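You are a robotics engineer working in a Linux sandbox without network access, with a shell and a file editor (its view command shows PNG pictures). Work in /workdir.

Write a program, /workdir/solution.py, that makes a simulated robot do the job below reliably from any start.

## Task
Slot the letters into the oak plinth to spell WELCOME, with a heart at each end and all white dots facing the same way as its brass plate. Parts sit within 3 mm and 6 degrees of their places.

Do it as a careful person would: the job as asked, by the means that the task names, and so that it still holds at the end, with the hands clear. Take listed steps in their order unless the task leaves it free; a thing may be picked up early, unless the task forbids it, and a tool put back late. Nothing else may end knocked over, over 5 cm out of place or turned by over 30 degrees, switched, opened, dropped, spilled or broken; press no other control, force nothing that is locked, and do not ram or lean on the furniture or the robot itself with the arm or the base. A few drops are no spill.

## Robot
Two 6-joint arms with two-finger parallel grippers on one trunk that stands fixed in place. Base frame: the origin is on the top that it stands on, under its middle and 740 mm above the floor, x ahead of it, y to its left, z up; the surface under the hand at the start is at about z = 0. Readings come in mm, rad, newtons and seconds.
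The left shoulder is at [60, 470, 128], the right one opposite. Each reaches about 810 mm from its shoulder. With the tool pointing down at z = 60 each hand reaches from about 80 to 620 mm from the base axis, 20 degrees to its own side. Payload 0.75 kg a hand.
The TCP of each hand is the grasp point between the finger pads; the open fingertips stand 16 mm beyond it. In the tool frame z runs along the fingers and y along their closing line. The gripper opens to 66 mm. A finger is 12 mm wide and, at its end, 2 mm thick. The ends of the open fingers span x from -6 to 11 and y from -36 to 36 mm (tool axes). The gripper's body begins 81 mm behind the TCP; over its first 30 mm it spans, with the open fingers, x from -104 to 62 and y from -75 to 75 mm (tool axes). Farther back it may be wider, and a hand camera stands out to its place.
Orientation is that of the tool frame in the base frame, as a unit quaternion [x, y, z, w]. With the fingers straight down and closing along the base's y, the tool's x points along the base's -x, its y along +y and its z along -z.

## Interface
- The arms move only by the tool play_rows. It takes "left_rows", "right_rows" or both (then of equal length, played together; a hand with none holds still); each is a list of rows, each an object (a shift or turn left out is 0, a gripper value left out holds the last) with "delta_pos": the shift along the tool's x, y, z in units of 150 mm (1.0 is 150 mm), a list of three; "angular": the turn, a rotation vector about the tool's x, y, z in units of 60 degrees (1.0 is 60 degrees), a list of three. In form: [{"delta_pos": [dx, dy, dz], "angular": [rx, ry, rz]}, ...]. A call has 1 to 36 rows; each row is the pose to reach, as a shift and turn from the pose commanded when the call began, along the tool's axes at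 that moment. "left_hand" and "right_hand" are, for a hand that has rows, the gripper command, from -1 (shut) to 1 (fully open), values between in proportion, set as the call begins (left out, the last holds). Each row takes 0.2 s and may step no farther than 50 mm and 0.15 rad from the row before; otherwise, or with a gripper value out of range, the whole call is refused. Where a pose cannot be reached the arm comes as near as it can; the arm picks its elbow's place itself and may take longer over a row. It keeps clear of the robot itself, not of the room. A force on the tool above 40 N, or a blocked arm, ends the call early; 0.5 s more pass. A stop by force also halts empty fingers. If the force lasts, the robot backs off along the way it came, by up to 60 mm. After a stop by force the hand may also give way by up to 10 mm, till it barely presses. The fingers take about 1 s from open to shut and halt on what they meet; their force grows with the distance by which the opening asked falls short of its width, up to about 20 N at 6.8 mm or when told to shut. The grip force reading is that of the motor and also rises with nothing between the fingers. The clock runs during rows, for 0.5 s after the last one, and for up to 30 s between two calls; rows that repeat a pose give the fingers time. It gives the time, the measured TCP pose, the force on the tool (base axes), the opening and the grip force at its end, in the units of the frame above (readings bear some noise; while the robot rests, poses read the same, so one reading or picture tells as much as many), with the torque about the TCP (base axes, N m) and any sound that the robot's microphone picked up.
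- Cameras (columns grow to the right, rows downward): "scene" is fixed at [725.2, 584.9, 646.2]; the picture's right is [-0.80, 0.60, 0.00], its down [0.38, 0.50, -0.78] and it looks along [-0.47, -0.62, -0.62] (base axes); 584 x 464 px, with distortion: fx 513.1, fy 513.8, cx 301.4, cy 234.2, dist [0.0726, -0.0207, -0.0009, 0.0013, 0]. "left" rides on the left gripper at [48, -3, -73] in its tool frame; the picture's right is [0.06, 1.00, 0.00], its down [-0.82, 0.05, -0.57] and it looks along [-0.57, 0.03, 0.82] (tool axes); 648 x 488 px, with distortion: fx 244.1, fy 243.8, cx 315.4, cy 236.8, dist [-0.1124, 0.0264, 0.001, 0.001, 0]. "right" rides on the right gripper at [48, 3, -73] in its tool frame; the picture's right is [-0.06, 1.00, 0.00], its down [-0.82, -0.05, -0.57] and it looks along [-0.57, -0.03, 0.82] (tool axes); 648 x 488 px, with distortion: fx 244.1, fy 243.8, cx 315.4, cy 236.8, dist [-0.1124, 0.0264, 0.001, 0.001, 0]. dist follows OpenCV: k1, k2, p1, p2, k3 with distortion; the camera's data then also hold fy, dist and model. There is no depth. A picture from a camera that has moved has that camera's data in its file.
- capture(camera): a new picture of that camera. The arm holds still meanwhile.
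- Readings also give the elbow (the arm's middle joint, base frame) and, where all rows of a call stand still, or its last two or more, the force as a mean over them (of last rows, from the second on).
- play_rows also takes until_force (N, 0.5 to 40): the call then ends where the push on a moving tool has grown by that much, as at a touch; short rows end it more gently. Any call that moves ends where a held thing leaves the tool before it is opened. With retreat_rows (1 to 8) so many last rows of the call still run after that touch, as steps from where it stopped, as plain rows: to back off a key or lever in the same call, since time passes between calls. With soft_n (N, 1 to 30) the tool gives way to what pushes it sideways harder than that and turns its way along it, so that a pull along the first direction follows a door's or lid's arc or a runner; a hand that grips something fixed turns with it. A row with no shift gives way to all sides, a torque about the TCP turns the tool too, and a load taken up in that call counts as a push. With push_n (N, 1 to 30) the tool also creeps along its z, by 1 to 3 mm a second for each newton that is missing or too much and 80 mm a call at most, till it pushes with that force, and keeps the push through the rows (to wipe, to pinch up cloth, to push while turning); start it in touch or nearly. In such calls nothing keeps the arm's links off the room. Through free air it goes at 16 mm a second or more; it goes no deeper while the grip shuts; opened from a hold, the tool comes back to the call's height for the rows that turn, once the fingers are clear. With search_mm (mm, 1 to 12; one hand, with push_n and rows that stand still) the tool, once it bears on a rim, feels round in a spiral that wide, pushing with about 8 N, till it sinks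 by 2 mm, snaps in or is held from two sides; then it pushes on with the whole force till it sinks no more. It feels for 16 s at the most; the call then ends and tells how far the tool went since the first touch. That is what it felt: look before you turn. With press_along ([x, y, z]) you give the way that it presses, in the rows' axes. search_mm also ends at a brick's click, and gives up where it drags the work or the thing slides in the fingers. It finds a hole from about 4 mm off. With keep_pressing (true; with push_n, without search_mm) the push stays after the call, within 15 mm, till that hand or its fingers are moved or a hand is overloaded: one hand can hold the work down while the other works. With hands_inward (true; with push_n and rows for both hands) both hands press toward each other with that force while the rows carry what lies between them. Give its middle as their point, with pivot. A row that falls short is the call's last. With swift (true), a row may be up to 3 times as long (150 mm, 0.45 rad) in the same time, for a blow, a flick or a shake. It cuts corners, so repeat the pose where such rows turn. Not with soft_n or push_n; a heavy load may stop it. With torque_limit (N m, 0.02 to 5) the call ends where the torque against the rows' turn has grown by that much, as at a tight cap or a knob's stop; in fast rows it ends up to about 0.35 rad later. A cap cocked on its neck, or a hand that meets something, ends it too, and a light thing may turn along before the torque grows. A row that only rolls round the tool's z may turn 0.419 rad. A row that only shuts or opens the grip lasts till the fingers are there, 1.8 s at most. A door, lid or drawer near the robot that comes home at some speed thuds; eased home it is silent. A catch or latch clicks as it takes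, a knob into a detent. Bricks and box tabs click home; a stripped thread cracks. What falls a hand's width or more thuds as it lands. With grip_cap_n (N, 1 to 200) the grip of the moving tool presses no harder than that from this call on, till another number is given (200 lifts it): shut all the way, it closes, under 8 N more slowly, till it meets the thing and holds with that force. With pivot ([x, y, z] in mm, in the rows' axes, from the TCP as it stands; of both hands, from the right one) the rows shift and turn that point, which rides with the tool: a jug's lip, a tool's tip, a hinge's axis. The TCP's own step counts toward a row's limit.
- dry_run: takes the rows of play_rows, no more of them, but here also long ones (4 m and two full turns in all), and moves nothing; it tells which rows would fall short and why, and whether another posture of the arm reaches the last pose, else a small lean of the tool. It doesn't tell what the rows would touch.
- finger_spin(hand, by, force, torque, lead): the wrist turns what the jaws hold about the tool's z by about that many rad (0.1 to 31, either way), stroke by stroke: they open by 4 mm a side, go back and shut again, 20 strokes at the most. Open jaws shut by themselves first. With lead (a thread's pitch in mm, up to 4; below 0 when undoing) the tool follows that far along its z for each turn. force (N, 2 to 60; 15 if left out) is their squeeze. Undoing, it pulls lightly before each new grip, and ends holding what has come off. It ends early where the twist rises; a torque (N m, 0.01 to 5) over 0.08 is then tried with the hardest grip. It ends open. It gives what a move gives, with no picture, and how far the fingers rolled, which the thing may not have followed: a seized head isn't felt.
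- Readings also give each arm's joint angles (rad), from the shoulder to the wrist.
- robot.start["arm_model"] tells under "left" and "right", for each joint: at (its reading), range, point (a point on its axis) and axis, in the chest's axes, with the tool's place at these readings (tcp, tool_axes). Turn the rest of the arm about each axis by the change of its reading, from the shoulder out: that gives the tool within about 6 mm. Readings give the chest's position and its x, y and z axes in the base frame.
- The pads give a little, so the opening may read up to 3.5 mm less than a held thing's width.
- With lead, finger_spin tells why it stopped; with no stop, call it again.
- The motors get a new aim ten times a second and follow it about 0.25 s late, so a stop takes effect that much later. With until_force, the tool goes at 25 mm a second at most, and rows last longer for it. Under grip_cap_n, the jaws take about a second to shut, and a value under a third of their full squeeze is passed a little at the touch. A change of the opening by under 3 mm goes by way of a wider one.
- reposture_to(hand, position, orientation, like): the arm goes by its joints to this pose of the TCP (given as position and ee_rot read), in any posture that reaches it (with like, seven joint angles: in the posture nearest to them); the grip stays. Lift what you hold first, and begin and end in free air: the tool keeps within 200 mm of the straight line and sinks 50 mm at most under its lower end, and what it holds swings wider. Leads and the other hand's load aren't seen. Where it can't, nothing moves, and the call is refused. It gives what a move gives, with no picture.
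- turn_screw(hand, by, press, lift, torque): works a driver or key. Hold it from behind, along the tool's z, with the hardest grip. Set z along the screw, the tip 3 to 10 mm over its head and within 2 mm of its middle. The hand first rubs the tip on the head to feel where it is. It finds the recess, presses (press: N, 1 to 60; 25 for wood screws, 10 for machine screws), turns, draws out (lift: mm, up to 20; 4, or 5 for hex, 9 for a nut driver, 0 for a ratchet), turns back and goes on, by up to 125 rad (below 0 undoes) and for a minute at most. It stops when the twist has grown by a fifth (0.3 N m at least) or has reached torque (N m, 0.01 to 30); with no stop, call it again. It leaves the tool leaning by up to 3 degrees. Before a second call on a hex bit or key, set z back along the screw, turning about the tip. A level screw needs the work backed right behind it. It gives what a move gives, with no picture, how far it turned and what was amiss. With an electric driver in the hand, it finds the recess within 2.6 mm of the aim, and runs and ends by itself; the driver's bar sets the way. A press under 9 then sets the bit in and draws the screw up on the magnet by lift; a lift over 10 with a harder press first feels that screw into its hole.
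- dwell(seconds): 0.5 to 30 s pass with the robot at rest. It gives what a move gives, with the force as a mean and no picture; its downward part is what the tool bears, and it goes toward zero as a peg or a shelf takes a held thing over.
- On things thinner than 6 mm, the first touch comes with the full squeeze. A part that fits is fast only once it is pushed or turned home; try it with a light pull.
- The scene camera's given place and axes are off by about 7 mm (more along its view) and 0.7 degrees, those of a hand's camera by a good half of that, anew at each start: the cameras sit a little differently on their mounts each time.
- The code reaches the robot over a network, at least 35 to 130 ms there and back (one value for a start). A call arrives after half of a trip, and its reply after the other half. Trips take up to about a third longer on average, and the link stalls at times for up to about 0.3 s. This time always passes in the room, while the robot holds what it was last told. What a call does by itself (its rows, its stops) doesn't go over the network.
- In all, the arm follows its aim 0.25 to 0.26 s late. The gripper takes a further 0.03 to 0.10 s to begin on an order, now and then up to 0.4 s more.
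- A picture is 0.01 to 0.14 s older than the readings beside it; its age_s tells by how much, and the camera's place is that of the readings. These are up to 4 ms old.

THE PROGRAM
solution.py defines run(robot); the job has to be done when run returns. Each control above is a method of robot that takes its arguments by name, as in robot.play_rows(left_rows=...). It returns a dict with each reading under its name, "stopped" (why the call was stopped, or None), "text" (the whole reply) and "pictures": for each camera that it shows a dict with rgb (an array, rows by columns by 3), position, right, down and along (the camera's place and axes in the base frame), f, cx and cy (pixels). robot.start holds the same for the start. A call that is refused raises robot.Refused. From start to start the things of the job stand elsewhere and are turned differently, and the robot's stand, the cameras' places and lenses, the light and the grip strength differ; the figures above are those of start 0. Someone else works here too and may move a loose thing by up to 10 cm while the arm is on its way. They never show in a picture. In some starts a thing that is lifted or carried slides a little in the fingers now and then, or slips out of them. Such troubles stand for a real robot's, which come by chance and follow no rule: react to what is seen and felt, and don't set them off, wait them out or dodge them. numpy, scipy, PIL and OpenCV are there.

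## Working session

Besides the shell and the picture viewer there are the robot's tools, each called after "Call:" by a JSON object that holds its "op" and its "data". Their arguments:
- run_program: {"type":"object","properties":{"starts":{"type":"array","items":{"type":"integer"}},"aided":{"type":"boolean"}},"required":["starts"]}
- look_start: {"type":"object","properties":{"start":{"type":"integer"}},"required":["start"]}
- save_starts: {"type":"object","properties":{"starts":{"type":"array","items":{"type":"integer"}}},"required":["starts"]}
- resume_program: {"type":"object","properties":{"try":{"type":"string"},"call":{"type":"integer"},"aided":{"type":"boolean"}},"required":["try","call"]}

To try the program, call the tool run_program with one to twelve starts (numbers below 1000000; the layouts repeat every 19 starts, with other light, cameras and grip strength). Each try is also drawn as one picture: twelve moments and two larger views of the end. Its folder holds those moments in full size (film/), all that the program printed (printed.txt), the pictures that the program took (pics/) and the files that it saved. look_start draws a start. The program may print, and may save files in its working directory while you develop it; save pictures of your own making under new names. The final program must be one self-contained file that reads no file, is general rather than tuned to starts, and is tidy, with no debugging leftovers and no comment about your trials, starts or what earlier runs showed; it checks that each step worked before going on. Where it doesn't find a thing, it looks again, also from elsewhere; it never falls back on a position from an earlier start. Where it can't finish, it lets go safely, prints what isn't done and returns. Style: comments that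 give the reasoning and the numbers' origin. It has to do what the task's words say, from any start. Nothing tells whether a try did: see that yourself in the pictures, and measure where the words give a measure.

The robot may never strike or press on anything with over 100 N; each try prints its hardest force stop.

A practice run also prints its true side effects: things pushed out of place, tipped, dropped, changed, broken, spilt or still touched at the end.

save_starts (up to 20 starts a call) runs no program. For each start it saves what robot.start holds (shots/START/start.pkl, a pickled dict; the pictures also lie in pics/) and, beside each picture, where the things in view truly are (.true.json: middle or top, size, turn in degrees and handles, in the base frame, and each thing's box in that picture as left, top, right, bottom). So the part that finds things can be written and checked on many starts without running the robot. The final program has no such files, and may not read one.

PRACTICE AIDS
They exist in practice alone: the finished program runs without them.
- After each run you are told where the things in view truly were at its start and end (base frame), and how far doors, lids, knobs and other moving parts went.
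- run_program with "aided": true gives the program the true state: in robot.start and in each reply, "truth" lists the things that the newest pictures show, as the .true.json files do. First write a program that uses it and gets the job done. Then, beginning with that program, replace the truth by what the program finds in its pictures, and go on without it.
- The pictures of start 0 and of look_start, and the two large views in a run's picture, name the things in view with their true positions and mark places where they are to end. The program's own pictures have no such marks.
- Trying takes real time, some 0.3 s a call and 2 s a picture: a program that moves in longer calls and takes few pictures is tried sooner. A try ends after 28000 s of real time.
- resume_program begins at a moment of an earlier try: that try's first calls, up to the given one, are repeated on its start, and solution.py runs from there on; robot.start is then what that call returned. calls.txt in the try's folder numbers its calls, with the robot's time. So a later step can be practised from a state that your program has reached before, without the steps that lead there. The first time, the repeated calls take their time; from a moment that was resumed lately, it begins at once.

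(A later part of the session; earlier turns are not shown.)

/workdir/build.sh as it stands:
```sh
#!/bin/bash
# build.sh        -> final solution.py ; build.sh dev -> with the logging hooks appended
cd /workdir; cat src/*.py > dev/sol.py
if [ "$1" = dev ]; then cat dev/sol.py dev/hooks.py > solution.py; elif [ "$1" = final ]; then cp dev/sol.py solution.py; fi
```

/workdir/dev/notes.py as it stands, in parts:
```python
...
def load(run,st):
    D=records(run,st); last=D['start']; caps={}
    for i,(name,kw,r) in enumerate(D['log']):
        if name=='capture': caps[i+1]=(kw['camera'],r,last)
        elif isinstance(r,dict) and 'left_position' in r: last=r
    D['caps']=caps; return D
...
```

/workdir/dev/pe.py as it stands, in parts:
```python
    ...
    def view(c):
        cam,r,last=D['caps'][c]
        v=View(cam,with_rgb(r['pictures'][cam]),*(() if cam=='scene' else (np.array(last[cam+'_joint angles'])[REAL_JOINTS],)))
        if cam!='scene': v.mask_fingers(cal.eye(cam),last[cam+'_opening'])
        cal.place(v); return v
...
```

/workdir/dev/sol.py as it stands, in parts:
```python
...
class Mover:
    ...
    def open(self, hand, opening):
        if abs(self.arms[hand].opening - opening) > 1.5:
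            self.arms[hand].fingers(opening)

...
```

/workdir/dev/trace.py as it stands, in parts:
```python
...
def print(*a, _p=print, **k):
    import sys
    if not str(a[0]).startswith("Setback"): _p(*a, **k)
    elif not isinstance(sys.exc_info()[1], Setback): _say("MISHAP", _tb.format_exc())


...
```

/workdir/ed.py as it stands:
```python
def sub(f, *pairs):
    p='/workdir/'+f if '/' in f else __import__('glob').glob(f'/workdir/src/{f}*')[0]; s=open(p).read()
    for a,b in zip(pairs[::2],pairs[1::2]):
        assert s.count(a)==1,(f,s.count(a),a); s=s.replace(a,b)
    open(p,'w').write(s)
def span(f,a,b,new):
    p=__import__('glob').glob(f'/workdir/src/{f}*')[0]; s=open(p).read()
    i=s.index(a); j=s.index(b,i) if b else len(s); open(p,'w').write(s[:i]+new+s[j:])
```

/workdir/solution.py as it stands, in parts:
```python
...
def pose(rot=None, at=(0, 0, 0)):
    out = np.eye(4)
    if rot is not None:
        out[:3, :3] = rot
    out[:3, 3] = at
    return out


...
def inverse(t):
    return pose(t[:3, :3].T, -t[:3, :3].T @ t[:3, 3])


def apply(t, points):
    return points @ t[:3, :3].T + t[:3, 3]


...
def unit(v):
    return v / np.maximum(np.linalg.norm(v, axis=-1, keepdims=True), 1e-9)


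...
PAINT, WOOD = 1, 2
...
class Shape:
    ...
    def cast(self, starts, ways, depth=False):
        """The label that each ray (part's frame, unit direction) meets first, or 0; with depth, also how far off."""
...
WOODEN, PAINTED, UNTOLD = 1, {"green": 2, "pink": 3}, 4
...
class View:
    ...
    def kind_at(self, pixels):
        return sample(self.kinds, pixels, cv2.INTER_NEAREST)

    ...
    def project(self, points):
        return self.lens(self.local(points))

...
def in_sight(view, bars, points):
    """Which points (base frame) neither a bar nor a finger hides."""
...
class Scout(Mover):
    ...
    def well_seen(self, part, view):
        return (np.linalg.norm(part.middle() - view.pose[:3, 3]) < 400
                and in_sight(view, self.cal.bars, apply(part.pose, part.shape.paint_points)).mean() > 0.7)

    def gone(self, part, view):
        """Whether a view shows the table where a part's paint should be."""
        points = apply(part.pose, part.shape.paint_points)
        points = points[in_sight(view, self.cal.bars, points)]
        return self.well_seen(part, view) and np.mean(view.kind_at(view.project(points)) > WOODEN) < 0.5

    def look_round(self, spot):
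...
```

```bash
cd /workdir && cat runs/030_start358/printed.txt; cat runs/030_start358/calls.txt | grep -n -i -E "force|stop" | head; grep -n -E "E\b" runs/030_start358/log.txt | cut -c1-200 | head -60; ls runs/030_start358
```

```text
Done: all nine parts are seated.
7:[49]     E [ 144.4 -375.2    8.7] yaw -165 up [  0   0 100] inf
8:[49]     E [131.3 301.1   0.4] yaw 102 up [  0  -1 100] inf
33:[70] PICK E->7 left A pad [-13.   0.  61.] x [1. 0. 0.] lean 0>0 cost 1.5 SEAT
35:[74]   locate E [-1.2  0.1 -0.   0.1 -0.2 -0.4] share 0.95 TRUTH d [ 4.3 -0.2 -0.1] dyaw 0.4 tilt 0 (est 0.2)
48:[87]   WIGGLE [-1.  -0.6 -0. ] F [ 4.6 -7.6  0.1]
54:[93]   locate E [ 0.3  0.7  0.  -0.  -0.   0.1] share 0.92 TRUTH d [ 2.4 -0.4 -0.5] dyaw 0.0 tilt 0 (est 0.0)
149:[198] PICK E->2 right A pad [-13.   0.  41.] x [1.  0.  0.3] lean 15>15 cost 1.2 SEAT
151:[200]   locate E [-0.3 -1.4 -0.1  0.  -0.   2.2] share 0.63 TRUTH d [-4.6  0.2  8.1] dyaw -0.8 tilt 4 (est 0.1)
174:[225]   locate E [ 0.7  0.2  0.2  0.  -0.1 -0.1] share 0.81 TRUTH d [ 1.5  0.4 -0.3] dyaw -0.0 tilt 0 (est 0.1)
190:[240]   WIGGLE [2.2 2.3 9.8] F [-12.2  -3.9  14.5]
220:[271]   locate E [ 0.2  0.2  0.4 -0.3 -0.2 -0.2] share 0.95 TRUTH d [0.4 0.3 0. ] dyaw -0.3 tilt 0 (est 0.4)
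225:[278]   locate E [0.  0.5 0.3 0.2 0.5 0.9] share 0.94 TRUTH d [ 2.3  0.6 -0.1] dyaw 0.9 tilt 0 (est 0.6)
calls.txt
film
film.png
log.txt
pics
printed.txt
rec.pkl
solution.py
```

```bash
cd /workdir && cat dev/lg.sh; cat runs/030_start347/printed.txt; wc -l runs/030_start347/log.txt runs/030_start358/log.txt; cat src/70_room.py
```

```text
#!/bin/bash
# lg.sh RUN START FROM TO [exclude-regex]
grep -vE "${5:-XXXX}" /workdir/runs/$1_start$2/log.txt | awk -F'[][]' -v a=$3 -v b=$4 '$2>=a && $2<=b' | sed 's/  */ /g; s/\[ /[/g' | cut -c1-${W:-150}
Done: all nine parts are seated.
  340 runs/030_start347/log.txt
  235 runs/030_start358/log.txt
  575 total
# ---------------------------------------------------------------------------
# What the arms must keep clear of
# ---------------------------------------------------------------------------

# The table ends about 700 mm to either side, and a wall may stand right there.
SIDE_LIMIT = 665.0
FRONT_LIMIT = 780.0
TRUNK_RADIUS = 48.0
# An arm's base: the plate's radius and height, then the column's.
PLATE, COLUMN = (118.0, 9.0), (72.0, 190.0)
LINK_RADIUS = 36.0
PARK = np.array([0.0, -0.2, 1.45, 0.0, 1.75, 0.0])


def box_distance(local, half):
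    beyond = np.abs(local) - half
    return np.linalg.norm(np.maximum(beyond, 0), axis=-1) + np.minimum(beyond.max(-1), 0)


def robot_clearance(points):
    """How far points are from the trunk and the arms' bases."""
    x, y, z = np.moveaxis(points, -1, 0)
    from_waist = np.hypot(x - SHOULDER["left"][0], np.abs(y) - SHOULDER["left"][1])
    return np.minimum.reduce([np.hypot(x, y) - TRUNK_RADIUS]
                             + [np.maximum(from_waist - radius, z - top) for radius, top in (PLATE, COLUMN)])


def fixed_clearance(points):
    """How far points are from the table, the room's sides and the robot."""
    x, y, z = np.moveaxis(points, -1, 0)
    return np.minimum.reduce([z, SIDE_LIMIT - np.abs(y), FRONT_LIMIT - x, robot_clearance(points)])


class Obstacles:
    """The fixed things, and the boxes of some bars and parts."""

    def __init__(self, things):
        boxes = [thing.box() for thing in things]
        self.poses = np.array([at for at, _ in boxes]).reshape(-1, 4, 4)
        self.halves = np.array([half for _, half in boxes]).reshape(-1, 3)

    def box_clearance(self, points, enough=40.0):
        """How far each point is from the nearest box, up to enough."""
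        middle = points.mean(0)
        reach = np.linalg.norm(points - middle, axis=1).max() + enough
        out = np.full(len(points), enough)
        offsets = np.einsum("ni,nij->nj", middle - self.poses[:, :3, 3], self.poses[:, :3, :3])
        near = box_distance(offsets, self.halves) < reach
        for at, half in zip(self.poses[near], self.halves[near]):
            out = np.minimum(out, box_distance((points - at[:3, 3]) @ at[:3, :3], half))
        return out

    def clearance(self, points):
        return np.minimum(self.box_clearance(points), fixed_clearance(points)).min()

    def arm_clearance(self, hand, q, tool):
        """The room round the gripper's body and the links, also from the arm's own upper arm."""
        joints = chain(hand, q)[1]
        shoulder, elbow, wrist = joints[1:4]
        kink = shoulder + rot_z(MIRROR[hand] * q[0]) @ rot_y(q[1]) @ (UPPER_ARM * UP)
        body = apply(tool, BODY_POINTS)
        upper = unit(kink - shoulder)
        along = ((body - shoulder) @ upper).clip(0, UPPER_ARM[2])
        own = np.linalg.norm(body - shoulder - along[:, None] * upper, axis=1).min()
        links = np.r_[np.linspace(wrist, elbow, 4), [kink]]
        spare = np.minimum(self.box_clearance(links, 80.0), fixed_clearance(links)).min()
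        return min(self.clearance(body), min(own, spare) - LINK_RADIUS)
```

```bash
cd /workdir && W=190 dev/lg.sh 030 358 196 226; sed -n 1,14p runs/030_start358/log.txt | cut -c1-170; ls runs/030_start358/pics | wc -l
```

```text
[198] PICK E->2 right A pad [-13. 0. 41.] x [1. 0. 0.3] lean 15>15 cost 1.2 SEAT
[200] look right [(51, 51), (0, 0), (27, 27)] slack [-0. 0.1 -0.1 -0. -0. 0. ]
[200] locate E [-0.3 -1.4 -0.1 0. -0. 2.2] share 0.63 TRUTH d [-4.6 0.2 8.1] dyaw -0.8 tilt 4 (est 0.1)
[202] glide miss [-0.5 -0.1 0. ] ang 0.4 z 57.7 F [-3.2 -3. 1.1]
[204] look right [(13, 13), (0, 0), (12, 12)] slack [-0.1 0.2 0. -0. -0. 0. ]
[204] note [-2. 0.1 -6.6 0.3 2.6 0.3] share 0.48 TRUTH d [-4.6 -0.7 8.1] dyaw -0.5 tilt 4 (est 0.2)
[205] STOPPED stopped in row 7 (right hand): the force on the tool passed its limit at 45 N (the readings are from after the stop); the commanded pose is now the measured one
[205] SETBACK stopped in row 7 (right hand): the force on the tool passed its limit at 45 N (the readings are from after the stop); the commanded pose is now the measured one
[212] look right [(6, 6), (90, 90), (80, 80)] slack [-0.1 0.1 0. -0. -0.1 0. ]
[212] look left [(27, 31), (11, 11), (54, 54)] slack [0.2 -0. -0. 0. 0. 0. ]
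[212] note [0.9 0.1 -0.1 0. -0.3 -0.3] share 0.85 TRUTH d [2.3 -1.1 -0.1] dyaw 0.4 tilt 29 (est 29.1)
[212] MEASURED [-23.6 -1.5 -37. -1.2 13.9 -0.5] pad [-8.3 -0.1 78.3]
[212] PUT again SEAT cost 1.2
[215] look right [(77, 77), (17, 17), (25, 25)] slack [0.1 -0.1 -0. -0. 0. 0. ]
[215] note [0.9 -0.2 0.3 -0.1 -0.4 -0. ] share 0.88 TRUTH d [1. -0.4 1.8] dyaw -0.0 tilt 1 (est 1.3)
[215] check* [0.7 -0.3 1.7 -0. -1.1 0.1] share 0.85/0.85 TRUTH d [1. -0.4 1.8] dyaw -0.0 tilt 1 (est 1.3)
[217] look right [(57, 57), (0, 0), (25, 25)] slack [-0. -0. -0.2 -0. -0. 0. ]
[217] check [-0.4 0.3 -0.8 0.2 0.2 -0.3] share 0.87/0.88 TRUTH d [2. -0.1 1.7] dyaw -0.0 tilt 1 (est 0.3)
[218] glide miss [-0.7 -0.4 0. ] ang 0.3 z 116.6 F [0.4 -0.9 2.5]
[219] glide miss [-0.6 0.2 -0.1] ang 0.2 z 104.4 F [1.7 0.1 2.7]
[220] glide miss [0.5 -0. 2.5] ang 0.3 z 101.1 F [1.3 -2.1 10.5]
[221] glide miss [0.2 0.3 2.7] ang 0.1 z 101.2 F [-0.6 -3.7 10.1]
[222] look right [(51, 51), (0, 0), (25, 25)] slack [-0. -0. -0.4 0. -0. 0. ]
[222] check [-0.6 0.2 -0.7 0.1 0.3 0.1] share 0.87/0.88 TRUTH d [2. 0.1 1.4] dyaw -0.2 tilt 0 (est 0.2)
[225] look right [(85, 85), (0, 0), (25, 25)] slack [0.1 -0.1 -0. 0. 0. 0. ]
[225] locate E [0.7 0.2 0.2 0. -0.1 -0.1] share 0.81 TRUTH d [1.5 0.4 -0.3] dyaw -0.0 tilt 0 (est 0.1)
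[225] PICK W->1 right A pad [-1. 0. 47.] x [0.7 0. 0.7] lean 45>45 cost 4.0 SEAT
[49]   look right [(94, 94), (18, 18), (9, 9)] slack [ 0.2  0.   0.1  0.   0.  -0. ]
[49] SURVEY ['[ 377.7 -120.4    0. ] yaw 94 up [  0   0 100]', '[265.3 124.2   0. ] yaw 90 up [  0   0 100]', '[ 261.5 -304.9    0. ] yaw 89 up [  0   0 100]']
[49]     M [ 375.2 -459.     0.7] yaw -34 up [  0   0 100] 0.7
[49]     W [265.9 204.5   6.4] yaw 90 up [  0  -1 100] 1.1
[49]     C [ 264.9 -145.6    6.1] yaw 89 up [ -1   0 100] inf
[49]     O [264.3 -35.    6.2] yaw 90 up [  2   0 100] 0.3
[49]     E [ 144.4 -375.2    8.7] yaw -165 up [  0   0 100] inf
[49]     E [131.3 301.1   0.4] yaw 102 up [  0  -1 100] inf
[49]     L [170.9 -55.9  -0. ] yaw -66 up [  1  -1 100] inf
[49]     T [ 263.2 -224.9    6.5] yaw 89 up [  1   0 100] inf
[49]     heart [ 130.6 -230.     0.1] yaw -129 up [  0   0 100] 1.3
[49]     heart [265.4  44.6   6.3] yaw 89 up [  0  -2 100] 0.3
[49] PICK M->6 right A pad [-1.  0. 43.] x [1. 0. 0.] lean 0>0 cost 1.0 SEAT
[52]   look right [(14, 14), (0, 0), (36, 36)] slack [ 0.   0.   0.1  0.  -0.   0. ]
184
```

```bash
cd /workdir && cat dev/hooks*.py | head -150; ls dev shots | head -120 | tr '\n' ' '
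```

```text
# ---- development only: record every call for replay, log the steps, keep states for resuming ----
import pickle as _pickle, time as _time, traceback as _tb, os as _os, functools as _ft
_LOG = open("log.txt", "w")
_REC = None
np.set_printoptions(linewidth=220, suppress=True, precision=1)


def _say(*a):
    print(f"[{len(_REC.log)}]", *a, file=_LOG, flush=True)


class _Recorder:
    def __init__(self, robot):
        self._robot, self.start, self.Refused, self.log = robot, robot.start, robot.Refused, []

    def __getattr__(self, name):
        def call(**kw):
            try:
                r = getattr(self._robot, name)(**kw)
            except self.Refused as e:
                self.log.append((name, kw, e.args and str(e)))
                _say("REFUSED", name, e)
                raise
            keep = dict(r)
            keep["pictures"] = {c: {k: v for k, v in p.items() if k != "rgb"} for c, p in (r.get("pictures") or {}).items()}
            self.log.append((name, kw, keep))
            if r.get("stopped"):
                _say("STOPPED", r["stopped"])
            return r
        return call


exec(open("/workdir/dev/trace.py").read())
_run = run


def run(robot):
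    global _REC
    _REC = rec = _Recorder(robot)
    t = _time.time()
    try:
        _run(rec)
    except Exception:
        _say("CRASH", _tb.format_exc())
        print("CRASH", _tb.format_exc()[-900:])
    _pickle.dump(dict(start=robot.start, log=rec.log, notes=_NOTES), open("rec.pkl", "wb"))
    _say("END real", round(_time.time() - t))
    0 and print("real", round(_time.time() - t), "cpu", round(_time.process_time()), "calls", len(rec.log))
dev: __pycache__ ag.py aims.py band.py bp.py bt.py bun0.pkl bun12.pkl bun6.pkl bundle0.py cal1.py ck.py ck2.py col.py col2.py cover.py dd.py df.pkl df0.pkl df1.pkl dm.py dmean.pkl dots.pkl dots.py dr.py ds.py dt.py dt2.py dt3.py dw.py fb.py fc.py final_v1.py final_v2.py fing.py fit0.pkl fit12.pkl fit6.pkl fp.py fric.py hooks.py hv.py kerr.py kin.py layouts.py lc.py lg.sh mv.py notes.py pe.py pr.py pr2.py pr3.py probe.py px px.py px2.py px3.py px4.py px5.py rect.py replay.py shapefit.py smoke.py sol.py sr.py sr2.py sum.py sv.py sv2.py sv3.py sv4.py t1.py t2.py t3.py t4.py t5.py t6.py t7.py t8.py th.py tips.py tp.py tpall.sh trace.py vb.py vis0.py vw.py x1.py x2.py  shots: 0 1 10 11 12 13 14 15 16 17 18 2 200 201 202 203 204 205 206 207 208 209 210 211 212 213 214 
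```

```bash
cd /workdir && ls runs/030_start358/pics | sed -n 140,160p | tr '\n' ' '; sed -n 199,206p runs/030_start358/calls.txt | cut -c1-200; cat mont.py; python - <<'E'
import pickle
r=pickle.load(open('runs/030_start358/rec.pkl','rb'))
for t in r['start']['truth']:
    print(t)
for k in (199,203,204):
    n,kw,rep=r['log'][k]
    print(k,n,[ (t['name'] if 'name' in t else None,t) for t in rep.get('truth',[]) if 'E' in str(t.get('name'))][:2], rep['right_position'], rep['right_opening'], rep['right_wrist_force'])
E
```

```text
244_left.png 248_right.json 248_right.png 250_right.json 250_right.png 255_right.json 255_right.png 259_right.json 259_right.png 261_right.json 261_right.png 264_right.json 264_right.png 268_right.json 268_right.png 271_right.json 271_right.png 278_right.json 278_right.png 282_right.json 282_right.png 199 380.0 s play_rows
200 380.1 s capture
201 383.0 s play_rows
202 384.1 s play_rows
203 385.3 s play_rows
204 385.3 s capture
205 387.3 s play_rows
206 389.9 s play_rows
import sys, cv2, numpy as np
out, cols = sys.argv[1], int(sys.argv[2])
ims=[]
for f in sys.argv[3:]:
    im=cv2.imread(f); im=cv2.resize(im,(648,488)) if im.shape[:2]!=(488,648) else im
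    cv2.putText(im,f.split('/')[-1],(4,480),0,0.55,(0,255,255),1); ims.append(im)
while len(ims)%cols: ims.append(ims[0]*0)
cv2.imwrite(out,np.vstack([np.hstack(ims[i:i+cols]) for i in range(0,len(ims),cols)]))
{'name': 'oak plinth', 'centre': [376.0, -121.0, 15.0], 'size': [530.0, 72.0, 30.0], 'yaw': 94.0, 'tilt': 0, 'foot_top_z': [0.0, 30.0]}
{'name': 'dotted heart', 'centre': [128.0, -231.0, 31.0], 'size': [49.0, 18.0, 63.0], 'yaw': -129.0, 'tilt': 0, 'foot_top_z': [0.0, 63.0]}
{'name': 'dotted double-you letter', 'centre': [262.0, 204.0, 46.0], 'size': [52.0, 18.0, 79.0], 'yaw': 90.0, 'tilt': 0, 'foot_top_z': [6.0, 85.0]}
{'name': 'dotted ee letter', 'centre': [143.0, -377.0, 49.0], 'size': [48.0, 18.0, 79.0], 'yaw': -165.0, 'tilt': 0, 'foot_top_z': [9.0, 88.0]}
{'name': 'dotted ell letter', 'centre': [168.0, -57.0, 40.0], 'size': [48.0, 18.0, 79.0], 'yaw': -66.0, 'tilt': 0, 'foot_top_z': [0.0, 79.0]}
{'name': 'dotted cee letter', 'centre': [263.0, -146.0, 46.0], 'size': [48.0, 18.0, 79.0], 'yaw': 89.0, 'tilt': 0, 'foot_top_z': [6.0, 85.0]}
{'name': 'dotted oh letter', 'centre': [262.0, -36.0, 46.0], 'size': [48.0, 18.0, 79.0], 'yaw': 90.0, 'tilt': 0, 'foot_top_z': [6.0, 85.0]}
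{'name': 'dotted em letter', 'centre': [375.0, -460.0, 40.0], 'size': [48.0, 18.0, 79.0], 'yaw': -34.0, 'tilt': 0, 'foot_top_z': [0.0, 79.0]}
{'name': 'dotted ee letter', 'centre': [127.0, 300.0, 40.0], 'size': [48.0, 18.0, 79.0], 'yaw': 101.0, 'tilt': 0, 'foot_top_z': [0.0, 79.0]}
{'name': 'dotted heart', 'centre': [262.0, 44.0, 37.0], 'size': [49.0, 18.0, 63.0], 'yaw': 90.0, 'tilt': 0, 'foot_top_z': [6.0, 69.0]}
{'name': 'dotted tee letter', 'centre': [262.0, -226.0, 46.0], 'size': [48.0, 18.0, 79.0], 'yaw': 89.0, 'tilt': 0, 'foot_top_z': [6.0, 85.0]}
{'name': 'letter holder', 'centre': [262.0, 124.0, 10.0], 'size': [390.0, 52.0, 20.0], 'yaw': 90.0, 'tilt': 0, 'foot_top_z': [0.0, 20.0]}
{'name': 'letter holder', 'centre': [260.0, -306.0, 10.0], 'size': [390.0, 52.0, 20.0], 'yaw': 89.0, 'tilt': 0, 'foot_top_z': [0.0, 20.0]}Traceback (most recent call last):
  File "<stdin>", line 7, in <module>
KeyError: 'right_position'
```

```bash
cd /workdir && ls runs/030_start358/pics | grep png | tr '\n' ' ' | cut -c1-1800; python - <<'E'
import pickle
r=pickle.load(open('runs/030_start358/rec.pkl','rb'))
last=None
for k,(n,kw,rep) in enumerate(r['log']):
    if isinstance(rep,dict):
        for t in rep.get('truth',[]) or []:
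            if t['name']=='dotted ee letter' and t['centre'][1]<-250:
                s=(t['centre'],t['yaw'],t['tilt'],t['foot_top_z'])
                if s!=last: print(k,n,s); last=s
E
```

```text
000_left.png 000_right.png 000_scene.png 006_scene.png 008_right.png 011_right.png 013_right.png 016_right.png 018_right.png 021_right.png 023_right.png 026_right.png 028_right.png 031_right.png 035_left.png 037_left.png 040_left.png 042_left.png 045_left.png 047_left.png 050_left.png 052_left.png 055_left.png 057_left.png 062_right.png 065_right.png 070_right.png 076_right.png 078_right.png 083_right.png 086_right.png 092_left.png 095_left.png 100_left.png 102_left.png 110_left.png 113_left.png 118_right.png 123_right.png 126_right.png 131_right.png 133_right.png 137_right.png 141_right.png 147_left.png 150_left.png 154_left.png 159_left.png 161_left.png 171_left.png 174_left.png 178_right.png 181_right.png 185_right.png 191_right.png 192_left.png 195_right.png 198_right.png 202_right.png 205_right.png 207_right.png 210_right.png 215_right.png 217_right.png 222_right.png 226_right.png 232_right.png 236_right.png 243_right.png 244_left.png 248_right.png 250_right.png 255_right.png 259_right.png 261_right.png 264_right.png 268_right.png 271_right.png 278_right.png 282_right.png 287_right.png 290_right.png 295_right.png 297_right.png 302_right.png 305_right.png 308_right.png 310_right.png 316_left.png 321_right.png 323_right.png 329_left.png 
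0 reposture_to ([142.0, -377.0, 49.0], -165.0, 0, [9.0, 88.0])
1 reposture_to ([143.0, -377.0, 49.0], -165.0, 0, [9.0, 88.0])
21 play_rows ([144.0, -377.0, 49.0], -165.0, 0, [9.0, 88.0])
32 play_rows ([144.0, -376.0, 49.0], -165.0, 0, [9.0, 88.0])
34 play_rows ([144.0, -376.0, 49.0], -164.0, 0, [9.0, 88.0])
46 play_rows ([145.0, -376.0, 49.0], -164.0, 0, [9.0, 88.0])
81 play_rows ([146.0, -376.0, 49.0], -163.0, 0, [9.0, 88.0])
106 play_rows ([146.0, -375.0, 49.0], -163.0, 0, [9.0, 88.0])
142 play_rows ([148.0, -374.0, 40.0], -161.0, 5, [-1.0, 82.0])
145 play_rows ([149.0, -374.0, 40.0], -161.0, 5, [-1.0, 82.0])
170 play_rows ([149.0, -374.0, 40.0], -162.0, 5, [-1.0, 82.0])
187 play_rows ([149.0, -374.0, 40.0], -162.0, 4, [-1.0, 82.0])
202 play_rows ([149.0, -373.0, 40.0], -162.0, 4, [-1.0, 81.0])
204 play_rows ([153.0, -372.0, 43.0], -163.0, 2, [3.0, 84.0])
205 play_rows ([155.0, -372.0, 129.0], -163.0, 13, [85.0, 173.0])
206 reposture_to ([156.0, -371.0, 129.0], -163.0, 13, [85.0, 174.0])
```

```bash
cd /workdir && python mont.py v/a.png 2 runs/030_start358/pics/232_right.png runs/030_start358/pics/236_right.png runs/030_start358/pics/011_right.png runs/030_start358/pics/023_right.png; python - <<'E'
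import pickle
r=pickle.load(open('runs/030_start358/rec.pkl','rb'))
for k in range(199,207):
    n,kw,rep=r['log'][k]
    print(k,n,rep.get('right_position'),rep.get('right_opening'),rep.get('right_wrist_force'),rep.get('right_finger_force'), rep.get('text','')[:0], [x for x in rep if 'sound' in x])
print(r['log'][204][2]['text'])
E
```

```text
199 capture None None None None  []
200 play_rows [161.3, -371.8, 58.3] 33.8 [0.3, 1.1, 2.8] 0.1  []
201 play_rows [162.4, -371.4, 57.5] 33.8 [-3.2, -3.0, 1.1] 0.0  []
202 play_rows [163.1, -371.2, 57.7] 17.3 [-0.7, -1.4, -0.2] 30.9  []
203 capture None None None None  []
204 play_rows [163.1, -372.3, 77.3] 17.3 [0.6, 1.0, 3.2] 31.1  []
205 play_rows [162.9, -373.0, 176.0] 17.3 [0.9, 0.8, -4.8] 31.1  []
206 reposture_to [162.9, -372.9, 176.2] 17.3 [0.6, 0.0, -1.9] 31.6  []
clock: 387.3
left_position: [368.4, 471.4, 337.2]
left_ee_rot: [-0.004, 0.997, 0.003, 0.08]
left_wrist_force: [2.3, -0.3, 3.4]
left_moment: [0.01, 0.16, -0.01]
left_opening: 65.9
left_finger_force: 0.1
left_joint angles: [-0.002, -0.216, 0.0, 1.445, -0.007, 1.752, 0.005]
left_elbow: [54.0, 470.0, 434.2]
right_position: [163.1, -372.3, 77.3]
right_ee_rot: [-0.175, 0.976, -0.035, -0.125]
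right_wrist_force: [0.6, 1.0, 3.2]
right_moment: [-0.1, 0.11, 0.02]
right_opening: 17.3
right_finger_force: 31.1
right_joint angles: [0.677, -0.407, 0.0, 2.527, 0.059, 1.276, 0.298]
right_elbow: [10.0, -509.9, 427.2]
right joints allow a turn about the tool's z of: [2.618, -3.316]
chest position: [-0.1, -0.0, 128.1]
chest axes: [[1.0, 0.0, 0.0], [0.0, 1.0, 0.0], [0.0, 0.0, 1.0]]
stops so far: 1, the hardest at 45 N
stopped in row 7 (right hand): the force on the tool passed its limit at 45 N (the readings are from after the stop); the commanded pose is now the measured one
```

View /workdir/v/a.png

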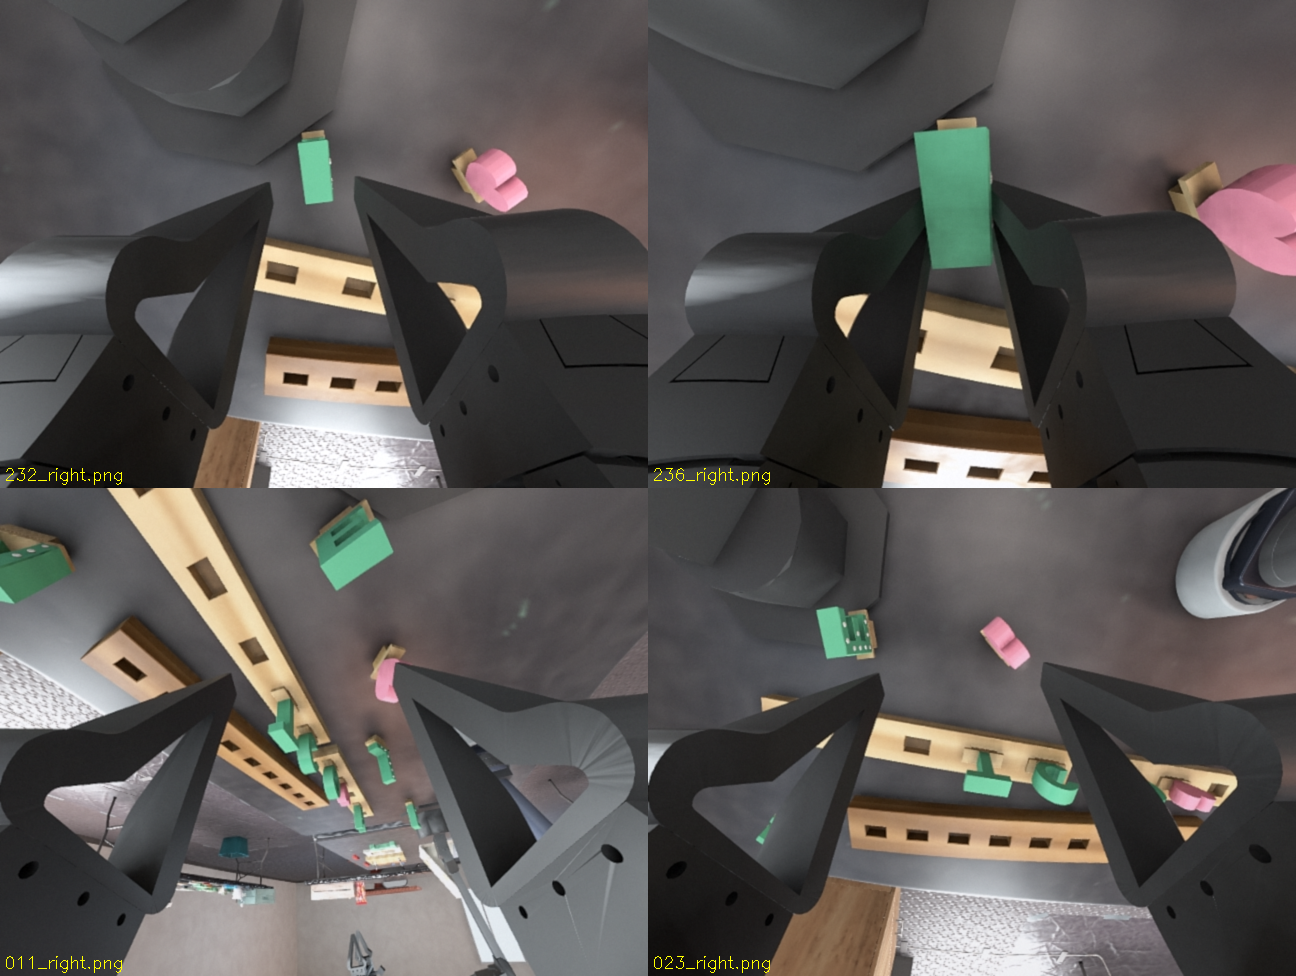

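```bash
cd /workdir && grep -nE "SETBACK|PICK|SEARCH|SURVEY|BARS" runs/030_start347/log.txt | cut -c1-170
```

```text
1:[46] SURVEY ['[ 559.3 -176.2    0. ] yaw 108 up [  0   0 100]', '[ 394.  -358.1    0. ] yaw 90 up [  0   0 100]', '[397.   88.4   0. ] yaw 90 up [  0   0 100]']
12:[46] PICK E->7 left A pad [-11.   0.  45.] x [ 0.9  0.  -0.5] lean 30>30 cost 3.3 SEAT
14:[49] SETBACK the W is no longer where it was
15:[50] SEARCH [496.3 251.7  25. ]
21:[59] PICK E->7 left A pad [-11.   0.  45.] x [ 0.9  0.  -0.5] lean 30>30 cost 5.2 SEAT
23:[62] SETBACK the W is no longer where it was
24:[63] SEARCH [495.9 251.4  24.7]
30:[72] PICK E->7 left A pad [-11.   0.  45.] x [ 0.9  0.  -0.5] lean 30>30 cost 7.2 SEAT
32:[75] SETBACK the W is no longer where it was
33:[76] SEARCH [496.  251.1  25. ]
39:[86] PICK E->7 left A pad [-13.   0.  65.] x [-0.5  0.   0.9] lean 60>60 cost 7.7 SEAT
48:[99] SETBACK the E has slid in the fingers
58:[109] SETBACK the plinth or a holder is no longer where it was
59:[113] BARS [array([-0.5, -0.7, -0.1]), array([-0.2, -0.9, -0.1]), array([-0.3, -1.1, -0. ])]
79:[134] PICK M->6 right A pad [-1.  0. 43.] x [0.7 0.  0.7] lean 45>45 cost 4.3 SEAT
99:[159] PICK heart->8 left A pad [-1.  0. 41.] x [-1.   0.   0.3] lean 14>15 cost 1.1 SEAT
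124:[186] PICK O->5 right A pad [-15.   0.  37.] x [0.9 0.  0.5] lean 30>30 cost 2.8 SEAT
147:[208] PICK C->4 right A pad [13.  0. 29.] x [1.  0.  0.3] lean 15>15 cost 4.1 SEAT
169:[231] PICK heart->0 right A pad [13.  0. 37.] x [-1.   0.   0.3] lean 15>15 cost 1.7 SEAT
189:[252] PICK L->3 left B pad [-12.9   4.   65. ] x [ 0.   0.7 -0.7] lean 45>45 cost 11.4 [290.   0.   0.] yaw 120 up [  0   0 100]
203:[269] SETBACK the plinth or a holder is no longer where it was
204:[273] BARS [array([-1.2, -2.6, -0.3]), array([-0.3, -1.3, -0. ]), array([-0.4, -2.5, -0.4])]
219:[289] SETBACK the L doesn't look as expected
221:[290] SEARCH [290.    0.   39.5]
227:[300] PICK L->3 right A pad [-13.   0.  41.] x [1. 0. 0.] lean 0>0 cost 1.6 SEAT
249:[323] PICK W->1 left A pad [ 9.  0. 31.] x [ 0.5  0.  -0.9] lean 28>60 cost 9.5 [290.   0.   0.] yaw 90 up [  0   0 100]
268:[343] PICK W->1 right A pad [-9.  0. 31.] x [-1.  0.  0.] lean 0>0 cost 1.4 SEAT
287:[363] PICK E->2 right A pad [13.  0. 27.] x [ 0.5  0.  -0.9] lean 34>60 cost 13.0 [290.   0.   0.] yaw -90 up [  0   0 100]
305:[383] PICK E->2 right A pad [-13.   0.  41.] x [ 1.   0.  -0.3] lean 15>15 cost 2.1 SEAT
```

```bash
cd /workdir && W=190 dev/lg.sh 030 347 46 60; W=190 dev/lg.sh 030 347 99 114; W=190 dev/lg.sh 030 347 262 292; ls runs/030_start347/pics | grep png | tr '\n' ' ' | cut -c300-1100
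```

```text
[46] SURVEY ['[559.3 -176.2 0. ] yaw 108 up [0 0 100]', '[394. -358.1 0. ] yaw 90 up [0 0 100]', '[397. 88.4 0. ] yaw 90 up [0 0 100]']
[46] E [252.6 198.1 0.3] yaw 130 up [-1 0 100] inf
[46] M [236.2 -507.6 0.5] yaw -173 up [0 0 100] 0.6
[46] W [456.9 254.2 23.6] yaw 176 up [100 0 4] 1.2
[46] O [335.4 -43.8 -0.3] yaw 112 up [1 0 100] 0.5
[46] C [317.4 -270.2 -0.1] yaw -145 up [-1 0 100] inf
[46] E [337.8 -467.2 25.8] yaw -130 up [100 0 -8] inf
[46] T [394.1 -278. 6.3] yaw -90 up [0 0 100] inf
[46] L [346.3 117.5 9.6] yaw -107 up [2 100 0] inf
[46] heart [272.6 -347.2 0.4] yaw -14 up [0 0 100] 1.3
[46] heart [397.1 9.2 6.3] yaw 90 up [1 0 100] 0.6
[46] PICK E->7 left A pad [-11. 0. 45.] x [0.9 0. -0.5] lean 30>30 cost 3.3 SEAT
[49] look left [(118, 130), (0, 0), (63, 63)] slack [0.1 -0.1 0.1 -0. 0.1 -0.1]
[49] SETBACK the W is no longer where it was
[50] SEARCH [496.3 251.7 25. ]
[53] look left [(0, 0), (0, 0), (42, 45)] slack [-0.2 -0.2 0.1 0.1 -0.1 -0. ]
[55] look left [(127, 148), (34, 34), (65, 67)] slack [-0.2 0.1 -0. -0. -0. 0. ]
[57] look left [(55, 56), (0, 0), (37, 41)] slack [-0.2 -0.5 0. 0.1 -0.1 -0. ]
[59] look left [(64, 64), (0, 0), (46, 46)] slack [-0.3 -0.3 -0.1 0.1 -0.1 -0. ]
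[59] found [('W', '[456.5 253.6 23.3] yaw 177 up [100 0 3]', np.float64(0.9))] total 10
[59] PICK E->7 left A pad [-11. 0. 45.] x [0.9 0. -0.5] lean 30>30 cost 5.2 SEAT
[99] look left [(123, 123), (57, 57), (0, 0)] slack [0. 0.2 -0.6 -0. -0. 0. ]
[99] SETBACK the E has slid in the fingers
[99] check [-1.9 -1. -1.1 -0.8 2. 0.2] share 0.60/0.89 TRUTH d [0.7 2.6 1.1] dyaw -0.7 tilt 8 (est 0.2)
[105] look left [(0, 0), (4, 6), (4, 4)] slack [-0. 0.2 0. -0.1 -0. -0. ]
[105] look right [(28, 28), (0, 0), (56, 56)] slack [-0. -0. 0.1 0. 0. -0. ]
[105] note [0. 0.2 0. -0. -0.1 0.4] share 0.82 TRUTH d [3.6 -2.1 -0.7] dyaw -1.2 tilt 52 (est 51.3)
[105] MEASURED [-10.5 0.3 -1.3 -0. 8.4 -0.6] pad [-12.7 -0.4 63.8]
[105] PUT again SEAT cost 3.0
[107] look left [(134, 134), (66, 67), (0, 0)] slack [0.1 -0. -0.4 0. -0. 0. ]
[107] check [-0. 0.4 -0.2 0.2 -0. 0.4] share 0.83/0.82 TRUTH d [1.5 -2.2 0.3] dyaw -0.8 tilt 0 (est 0.4)
[109] look left [(76, 76), (1, 28), (7, 7)] slack [-0. 0.2 -0.5 -0. 0. -0. ]
[109] SETBACK the plinth or a holder is no longer where it was
[113] BARS [array([-0.5, -0.7, -0.1]), array([-0.2, -0.9, -0.1]), array([-0.3, -1.1, -0. ])]
[265] MOVED 0 [0.2 2.3 0. ]
[265] look left [(7, 9), (0, 0), (52, 58)] slack [0. -0.2 0. 0.1 0. 0. ]
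[265] check [-0.6 -0.4 -0.1 -1.3 0.7 -0.7] share 0.96/0.89 TRUTH d [3.1 -1.9 0.4] dyaw 0.2 tilt 1 (est 1.4)
[267] look left [(0, 0), (0, 0), (11, 35)] slack [0. 0. 0. 0. 0. 0.]
[267] check [-0.5 -0. -0. -1. 0.6 -0.3] share 0.96/0.89 TRUTH d [2.6 -1.4 -0.4] dyaw -0.1 tilt 1 (est 0.4)
[268] glide miss [0.8 2.1 -3.2] ang 0.7 z 73.5 F [-1.9 8.5 0.2]
[269] look left [(0, 0), (0, 0), (16, 32)] slack [0. 0. 0. 0. 0. 0.]
[269] SETBACK the plinth or a holder is no longer where it was
[273] BARS [array([-1.2, -2.6, -0.3]), array([-0.3, -1.3, -0. ]), array([-0.4, -2.5, -0.4])]
[279] look left [(2, 2), (3, 6), (5, 5)] slack [0. 0.1 0. -0. -0. -0. ]
[279] look right [(5, 5), (0, 0), (64, 64)] slack [-0.1 -0.1 -0.1 0.1 -0. -0. ]
[279] note [-0. 1.2 0.4 1.7 0.1 0.1] share 0.90 TRUTH d [3.3 1. 0.9] dyaw 0.1 tilt 46 (est 45.2)
[279] MEASURED [0.6 0.1 0.7 0.1 -0.3 0.3] pad [-13.1 2.4 65. ]
[279] PUT again [290. 0. 0.] yaw -30 up [0 0 100] cost 8.0
[281] look left [(0, 0), (57, 57), (4, 4)] slack [0.1 -0.2 -0. 0. 0.1 -0. ]
[281] check [-0.1 -0.3 -0.3 -0.4 0.2 -0.1] share 0.87/0.90 TRUTH d [4.3 0.4 0.4] dyaw 0.0 tilt 1 (est 0.3)
[283] look left [(0, 0), (24, 24), (6, 11)] slack [0. -0.2 0.1 0. -0. -0.1]
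[283] check [-0.1 0.2 -0.1 0.1 0.1 -0. ] share 0.91/0.90 TRUTH d [4.9 0.2 0.4] dyaw -0.3 tilt 1 (est 0.2)
[284] glide miss [-0.1 0.3 -0.3] ang 0.3 z 75.8 F [0. -1.4 1.1]
[285] glide miss [0.8 0.4 1. ] ang 0.5 z 73.1 F [1.4 0.6 4. ]
[286] look left [(0, 0), (21, 21), (7, 12)] slack [0. -0.2 0. 0.1 -0. -0.1]
[286] check [-0.2 0.1 -0.2 -0. 0.1 -0.1] share 0.91/0.90 TRUTH d [4.7 -0.4 -0.5] dyaw 0.1 tilt 0 (est 0.2)
[289] look left [(0, 0), (30, 35), (0, 11)] slack [0. 0. 0. 0. 0. 0.]
[289] SETBACK the L doesn't look as expected
[289] locate L [0. 0. 0. 0. 0. 0.] share 0.88 TRUTH d [5. 0. -0.5] dyaw -0.0 tilt 0 (est 0.0)
[290] SEARCH [290. 0. 39.5]
055_left.png 057_left.png 061_left.png 066_left.png 068_left.png 071_left.png 073_left.png 077_left.png 082_left.png 084_left.png 087_left.png 089_left.png 093_left.png 097_left.png 100_left.png 102_left.png 104_left.png 109_left.png 114_left.png 121_left.png 126_left.png 127_right.png 131_left.png 133_left.png 137_scene.png 140_left.png 141_right.png 145_left.png 147_left.png 152_left.png 156_left.png 159_right.png 164_right.png 167_right.png 173_right.png 175_right.png 179_right.png 182_right.png 188_right.png 191_left.png 196_left.png 200_left.png 202_left.png 211_left.png 214_left.png 218_right.png 221_right.png 224_right.png 228_right.png 231_right.png 238_right.png 241_right.png 245_right.png 248_right.png 252_right.png 254_right.png 263_right.png 266_right.png 269_right.png 272_right
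```

View /workdir/runs/030_start347/pics/061_left.png

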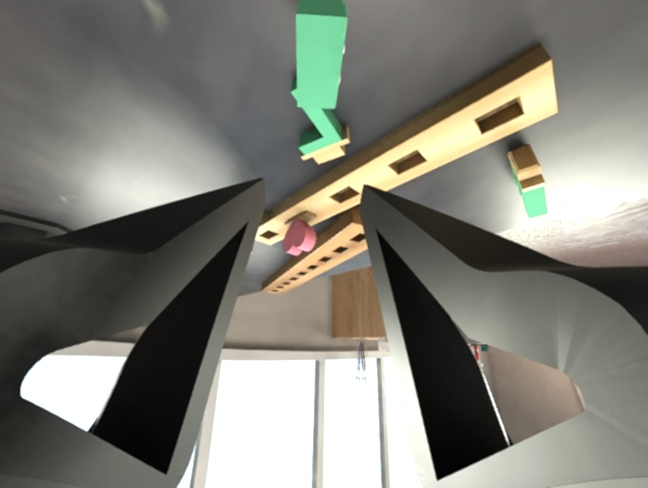

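```bash
cd /workdir && grep -n "def in_sight" -A22 src/*.py | cut -d- -f3- | head -40; sed -n 1,200p src/74_held.py
```

```text
src/60_fit.py:19:def in_sight(view, bars, points):
    """Which points (base frame) neither a bar nor a finger hides."""
    local = view.local(points)
    seen = view.shows(local)
    if view.camera != "scene":  # a hand's camera looks along the gap, so the fingers hide nothing in it
        seen |= (np.abs(apply(view.eye, local)[:, 1]) < view.opening / 2 + 3) & view.inside(view.lens(local))
    return seen & ~behind_bars(bars, view.pose[:3, 3], points)


def visible_edges(shape, at, view, bars):
    """The edge points that a view shows of a part: their numbers, whether each is on the paint's rim,
    their places in the camera's frame, and their pixels and outward normals in the picture."""
    sight = unit(apply(inverse(at), view.pose[:3, 3]) - shape.edge_at)
    first, second = np.sum(sight * shape.edge_first, 1), np.sum(sight * shape.edge_second, 1)
    contour = shape.edge_convex & (first * second < 0)
    # Faces seen at under 8 degrees are too thin in the picture to tell their two edges apart.
    crease = (shape.edge_sharp | shape.edge_joint) & (np.minimum(first, second) > 0.14)
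    index = np.flatnonzero(contour | crease)
    beside = shape.edge_at[index] + 0.4 * (shape.edge_first + shape.edge_second)[index]
    rim = (shape.edge_label[index] == PAINT) & (shape.edge_joint[index]
                                                | contour[index] & (shape.cast(beside, -sight[index]) != PAINT))
    free = (shape.cast(beside, sight[index]) == 0) & in_sight(view, bars, apply(at, shape.edge_at[index]))
    index, rim = index[free], rim[free]
# ---------------------------------------------------------------------------
# Measuring how a part sits in the fingers
# ---------------------------------------------------------------------------

# In the tool's axes: between the fingers a part can slide and swing, but hardly more.
IN_HAND = spread_of(2.5, 0.5, 2.5, 1.0, 4.0, 1.5)


def fit_held(shape, grasp, views, bars):
    """The grasp that the views show, the first being the hand's own, and the share of the rim that they show."""
    tool = views[0].pose @ inverse(views[0].eye)
    at = tool @ inverse(grasp.tool)
    spread = adjoint(shifted(tool @ pose(at=PAD), -apply(at, shape.middle))) @ IN_HAND
    at, share = fit_part(shape, at, views, bars, spread, (10, 6, 4, 3, 3, 2))
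    return grasp.moved_to(inverse(at) @ tool), share


def edge_scores(shape, at, shifts, view, slopes):
    """For each shift of a held part: how many of its edge points lie on steps in a view, less those that don't."""
    _, rim, points, _, normals = visible_edges(shape, at, view, [])
    pixels = view.lens(points + (shifts @ view.pose[:3, :3])[:, None])
    slope = sample(slopes, pixels)
    across = slope[..., :3] * normals[:, :1] + slope[..., 3:] * normals[:, 1:]
    # A plain edge changes the colour by 6 or more a pixel.  A rim against another letter changes only the shade.
    strength = np.maximum(rim * -(across @ TINT[shape.colour]) / 6,
                          np.minimum(np.linalg.norm(across, axis=-1) / 6, 1 - 0.3 * rim))
    return ((2 * strength.clip(0, 1) - 1) * view.inside(pixels)).sum(1)


def seek_held(shape, grasp, views):
    """Like fit_held, for a part that may have slid and swung far."""
    tool = views[0].pose @ inverse(views[0].eye)
    pad = tool @ pose(at=PAD)
    slopes = [np.dstack(np.gradient(cv2.GaussianBlur(view.rgb.astype(np.float32), (0, 0), 1.2), axis=(1, 0)))
              for view in views]

    def scores(at, shifts):
        return sum(edge_scores(shape, at, shifts, *pair) for pair in zip(views, slopes))

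    steps = np.arange(-30, 31, 1.5)
    slides = np.array([(x, 0, z) for x in steps for z in steps if np.hypot(x, z) <= 30]) @ pad[:3, :3].T
    found = []
    for swing in np.arange(-100, 101, 4) * DEG:
        at = pad @ pose(rot_y(swing)) @ inverse(grasp.tool @ pose(at=PAD))
        # The pads are still on the part.
        shifts = slides[shape.clearance(apply(inverse(at), pad[:3, 3] - slides)) < 6]
        worth = scores(at, shifts)
        found.append((worth.max(), inverse(shifted(at, shifts[worth.argmax()])) @ tool))
    fits = [fit_held(shape, grasp.moved_to(guess), views, []) for _, guess in sorted(found, key=lambda f: -f[0])[:6]]
    return max(fits, key=lambda fit: scores(tool @ inverse(fit[0].tool), np.zeros((1, 3)))[0])
```

```bash
cd /workdir && cp solution.py dev/final_v3.py && cat > /tmp/e.py <<'E'
from ed import *
sub('86', '''        points = apply(part.pose, part.shape.paint_points)
        points = points[in_sight(view, self.cal.bars, points)]
        return self.well_seen(part, view) and np.mean(view.kind_at(view.project(points)) > WOODEN) < 0.5
''', '''        points, eye = part.shape.paint_points, apply(inverse(part.pose), view.pose[:3, 3])
        # The foot of a lying part may hide most of the paint.
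        points = apply(part.pose, points[part.shape.cast(eye, unit(points - eye)) == PAINT])
        shown = view.kind_at(view.project(points[in_sight(view, self.cal.bars, points)])) > WOODEN
        return self.well_seen(part, view) and len(shown) > 10 and shown.mean() < 0.5
''')
E
PYTHONPATH=. python /tmp/e.py && ./build.sh && cat dev/replay.py | head -60; cat dev/sr.py | head -40
```

```text
from cal1 import *
import glob
from PIL import Image
def records(run,st):
    d=glob.glob(f'/workdir/runs/{run}_start{st}')[0]; D=pickle.load(open(d+'/rec.pkl','rb'))
    files=[f for f in sorted(glob.glob(d+'/pics/*.png'),key=lambda f:int(f.split('/')[-1].split('_')[0])) if not f.split('/')[-1].startswith('000_')]
    k=0
    for name,kw,r in D['log']:
        if isinstance(r,dict):
            for c,p in r['pictures'].items():
                assert files[k].endswith(c+'.png'),(files[k],c); p['file']=files[k]; k+=1
    return D
def with_rgb(p): return dict(p,rgb=np.array(Image.open(p['file']).convert('RGB')))
def views(D):
    last=D['start']; V=[]
    for name,kw,r in D['log']:
        if name=='capture':
            c=kw['camera']; V.append(View(c,with_rgb(r['pictures'][c]),*(() if c=='scene' else (np.array(last[c+'_joint angles'])[REAL_JOINTS],last[c+'_opening']))))
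        elif isinstance(r,dict) and 'left_position' in r: last=r
    return V
# sr.py RUN:START... : replays every search with the recorded calibration; prints what is found against the truth
from bt import *
import sol
for a in sys.argv[1:]:
    run,st=a.split(':'); st=int(st); D=load(run,st); calls=sorted(D['caps'])
    L=open(glob.glob(f'/workdir/runs/{run}_start{st}')[0]+'/log.txt').read().split('\n')
    notes=[n for n in D['notes'] if n['kind']=='look']
    for i,l in enumerate(L):
        if 'SEARCH' not in l: continue
        c0=int(l[1:l.index(']')]); l2=next((m for m in L[i:] if '  found' in m),None)
        if not l2: continue
        c1=int(l2[1:l2.index(']')]); ns=[n for n in notes if c0<n['call']<=c1]
        if not ns: continue
        V=[]; T={}
        for n in ns:
            c=max(c for c in calls if c<=n['call']); cam,r,last=D['caps'][c]
            v=View(cam,with_rgb(r['pictures'][cam]),np.array(last[cam+'_joint angles'])[REAL_JOINTS]); v.mask_fingers(n['eye'],last[cam+'_opening']); v.pose=n['pose']; V.append(v)
            T.update({(t['name'],tuple(np.round(np.array(t['centre'])/20))):t for t in r.get('truth') or [] if 'dotted' in t['name']})
        w=Scout(FakeRobot(D['start']))
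        for b,p in zip(w.bars,ns[-1]['bars']): b.pose=p
        w.cal.bars=w.bars; w.parts=[Part(SHAPES[a_],b) for a_,b in ns[-1]['parts']]; old=list(w.parts); t0=time.time(); w.update_parts(V); out=[]
        for p in w.parts:
            if p not in old and T:
                t=min(T.values(),key=lambda t:np.linalg.norm(p.middle()-t['centre']))
                e=np.linalg.norm(p.middle()-t['centre']); dt=np.arccos(np.clip(p.pose[2,2],-1,1))/DEG-t['tilt']
                out.append(('BAD ' if NAME[t['name']]!=p.shape.name or e>9 or abs(dt)>5 else '')+f"{p.shape.name}/{NAME[t['name']]} e{e:.0f} dt{dt:.0f} tilt{t['tilt']}")
        print(a,c0,len(V),'views',round(time.time()-t0),'s','total',len(w.parts),'was',l2.split('total')[-1],out,flush=True)
```

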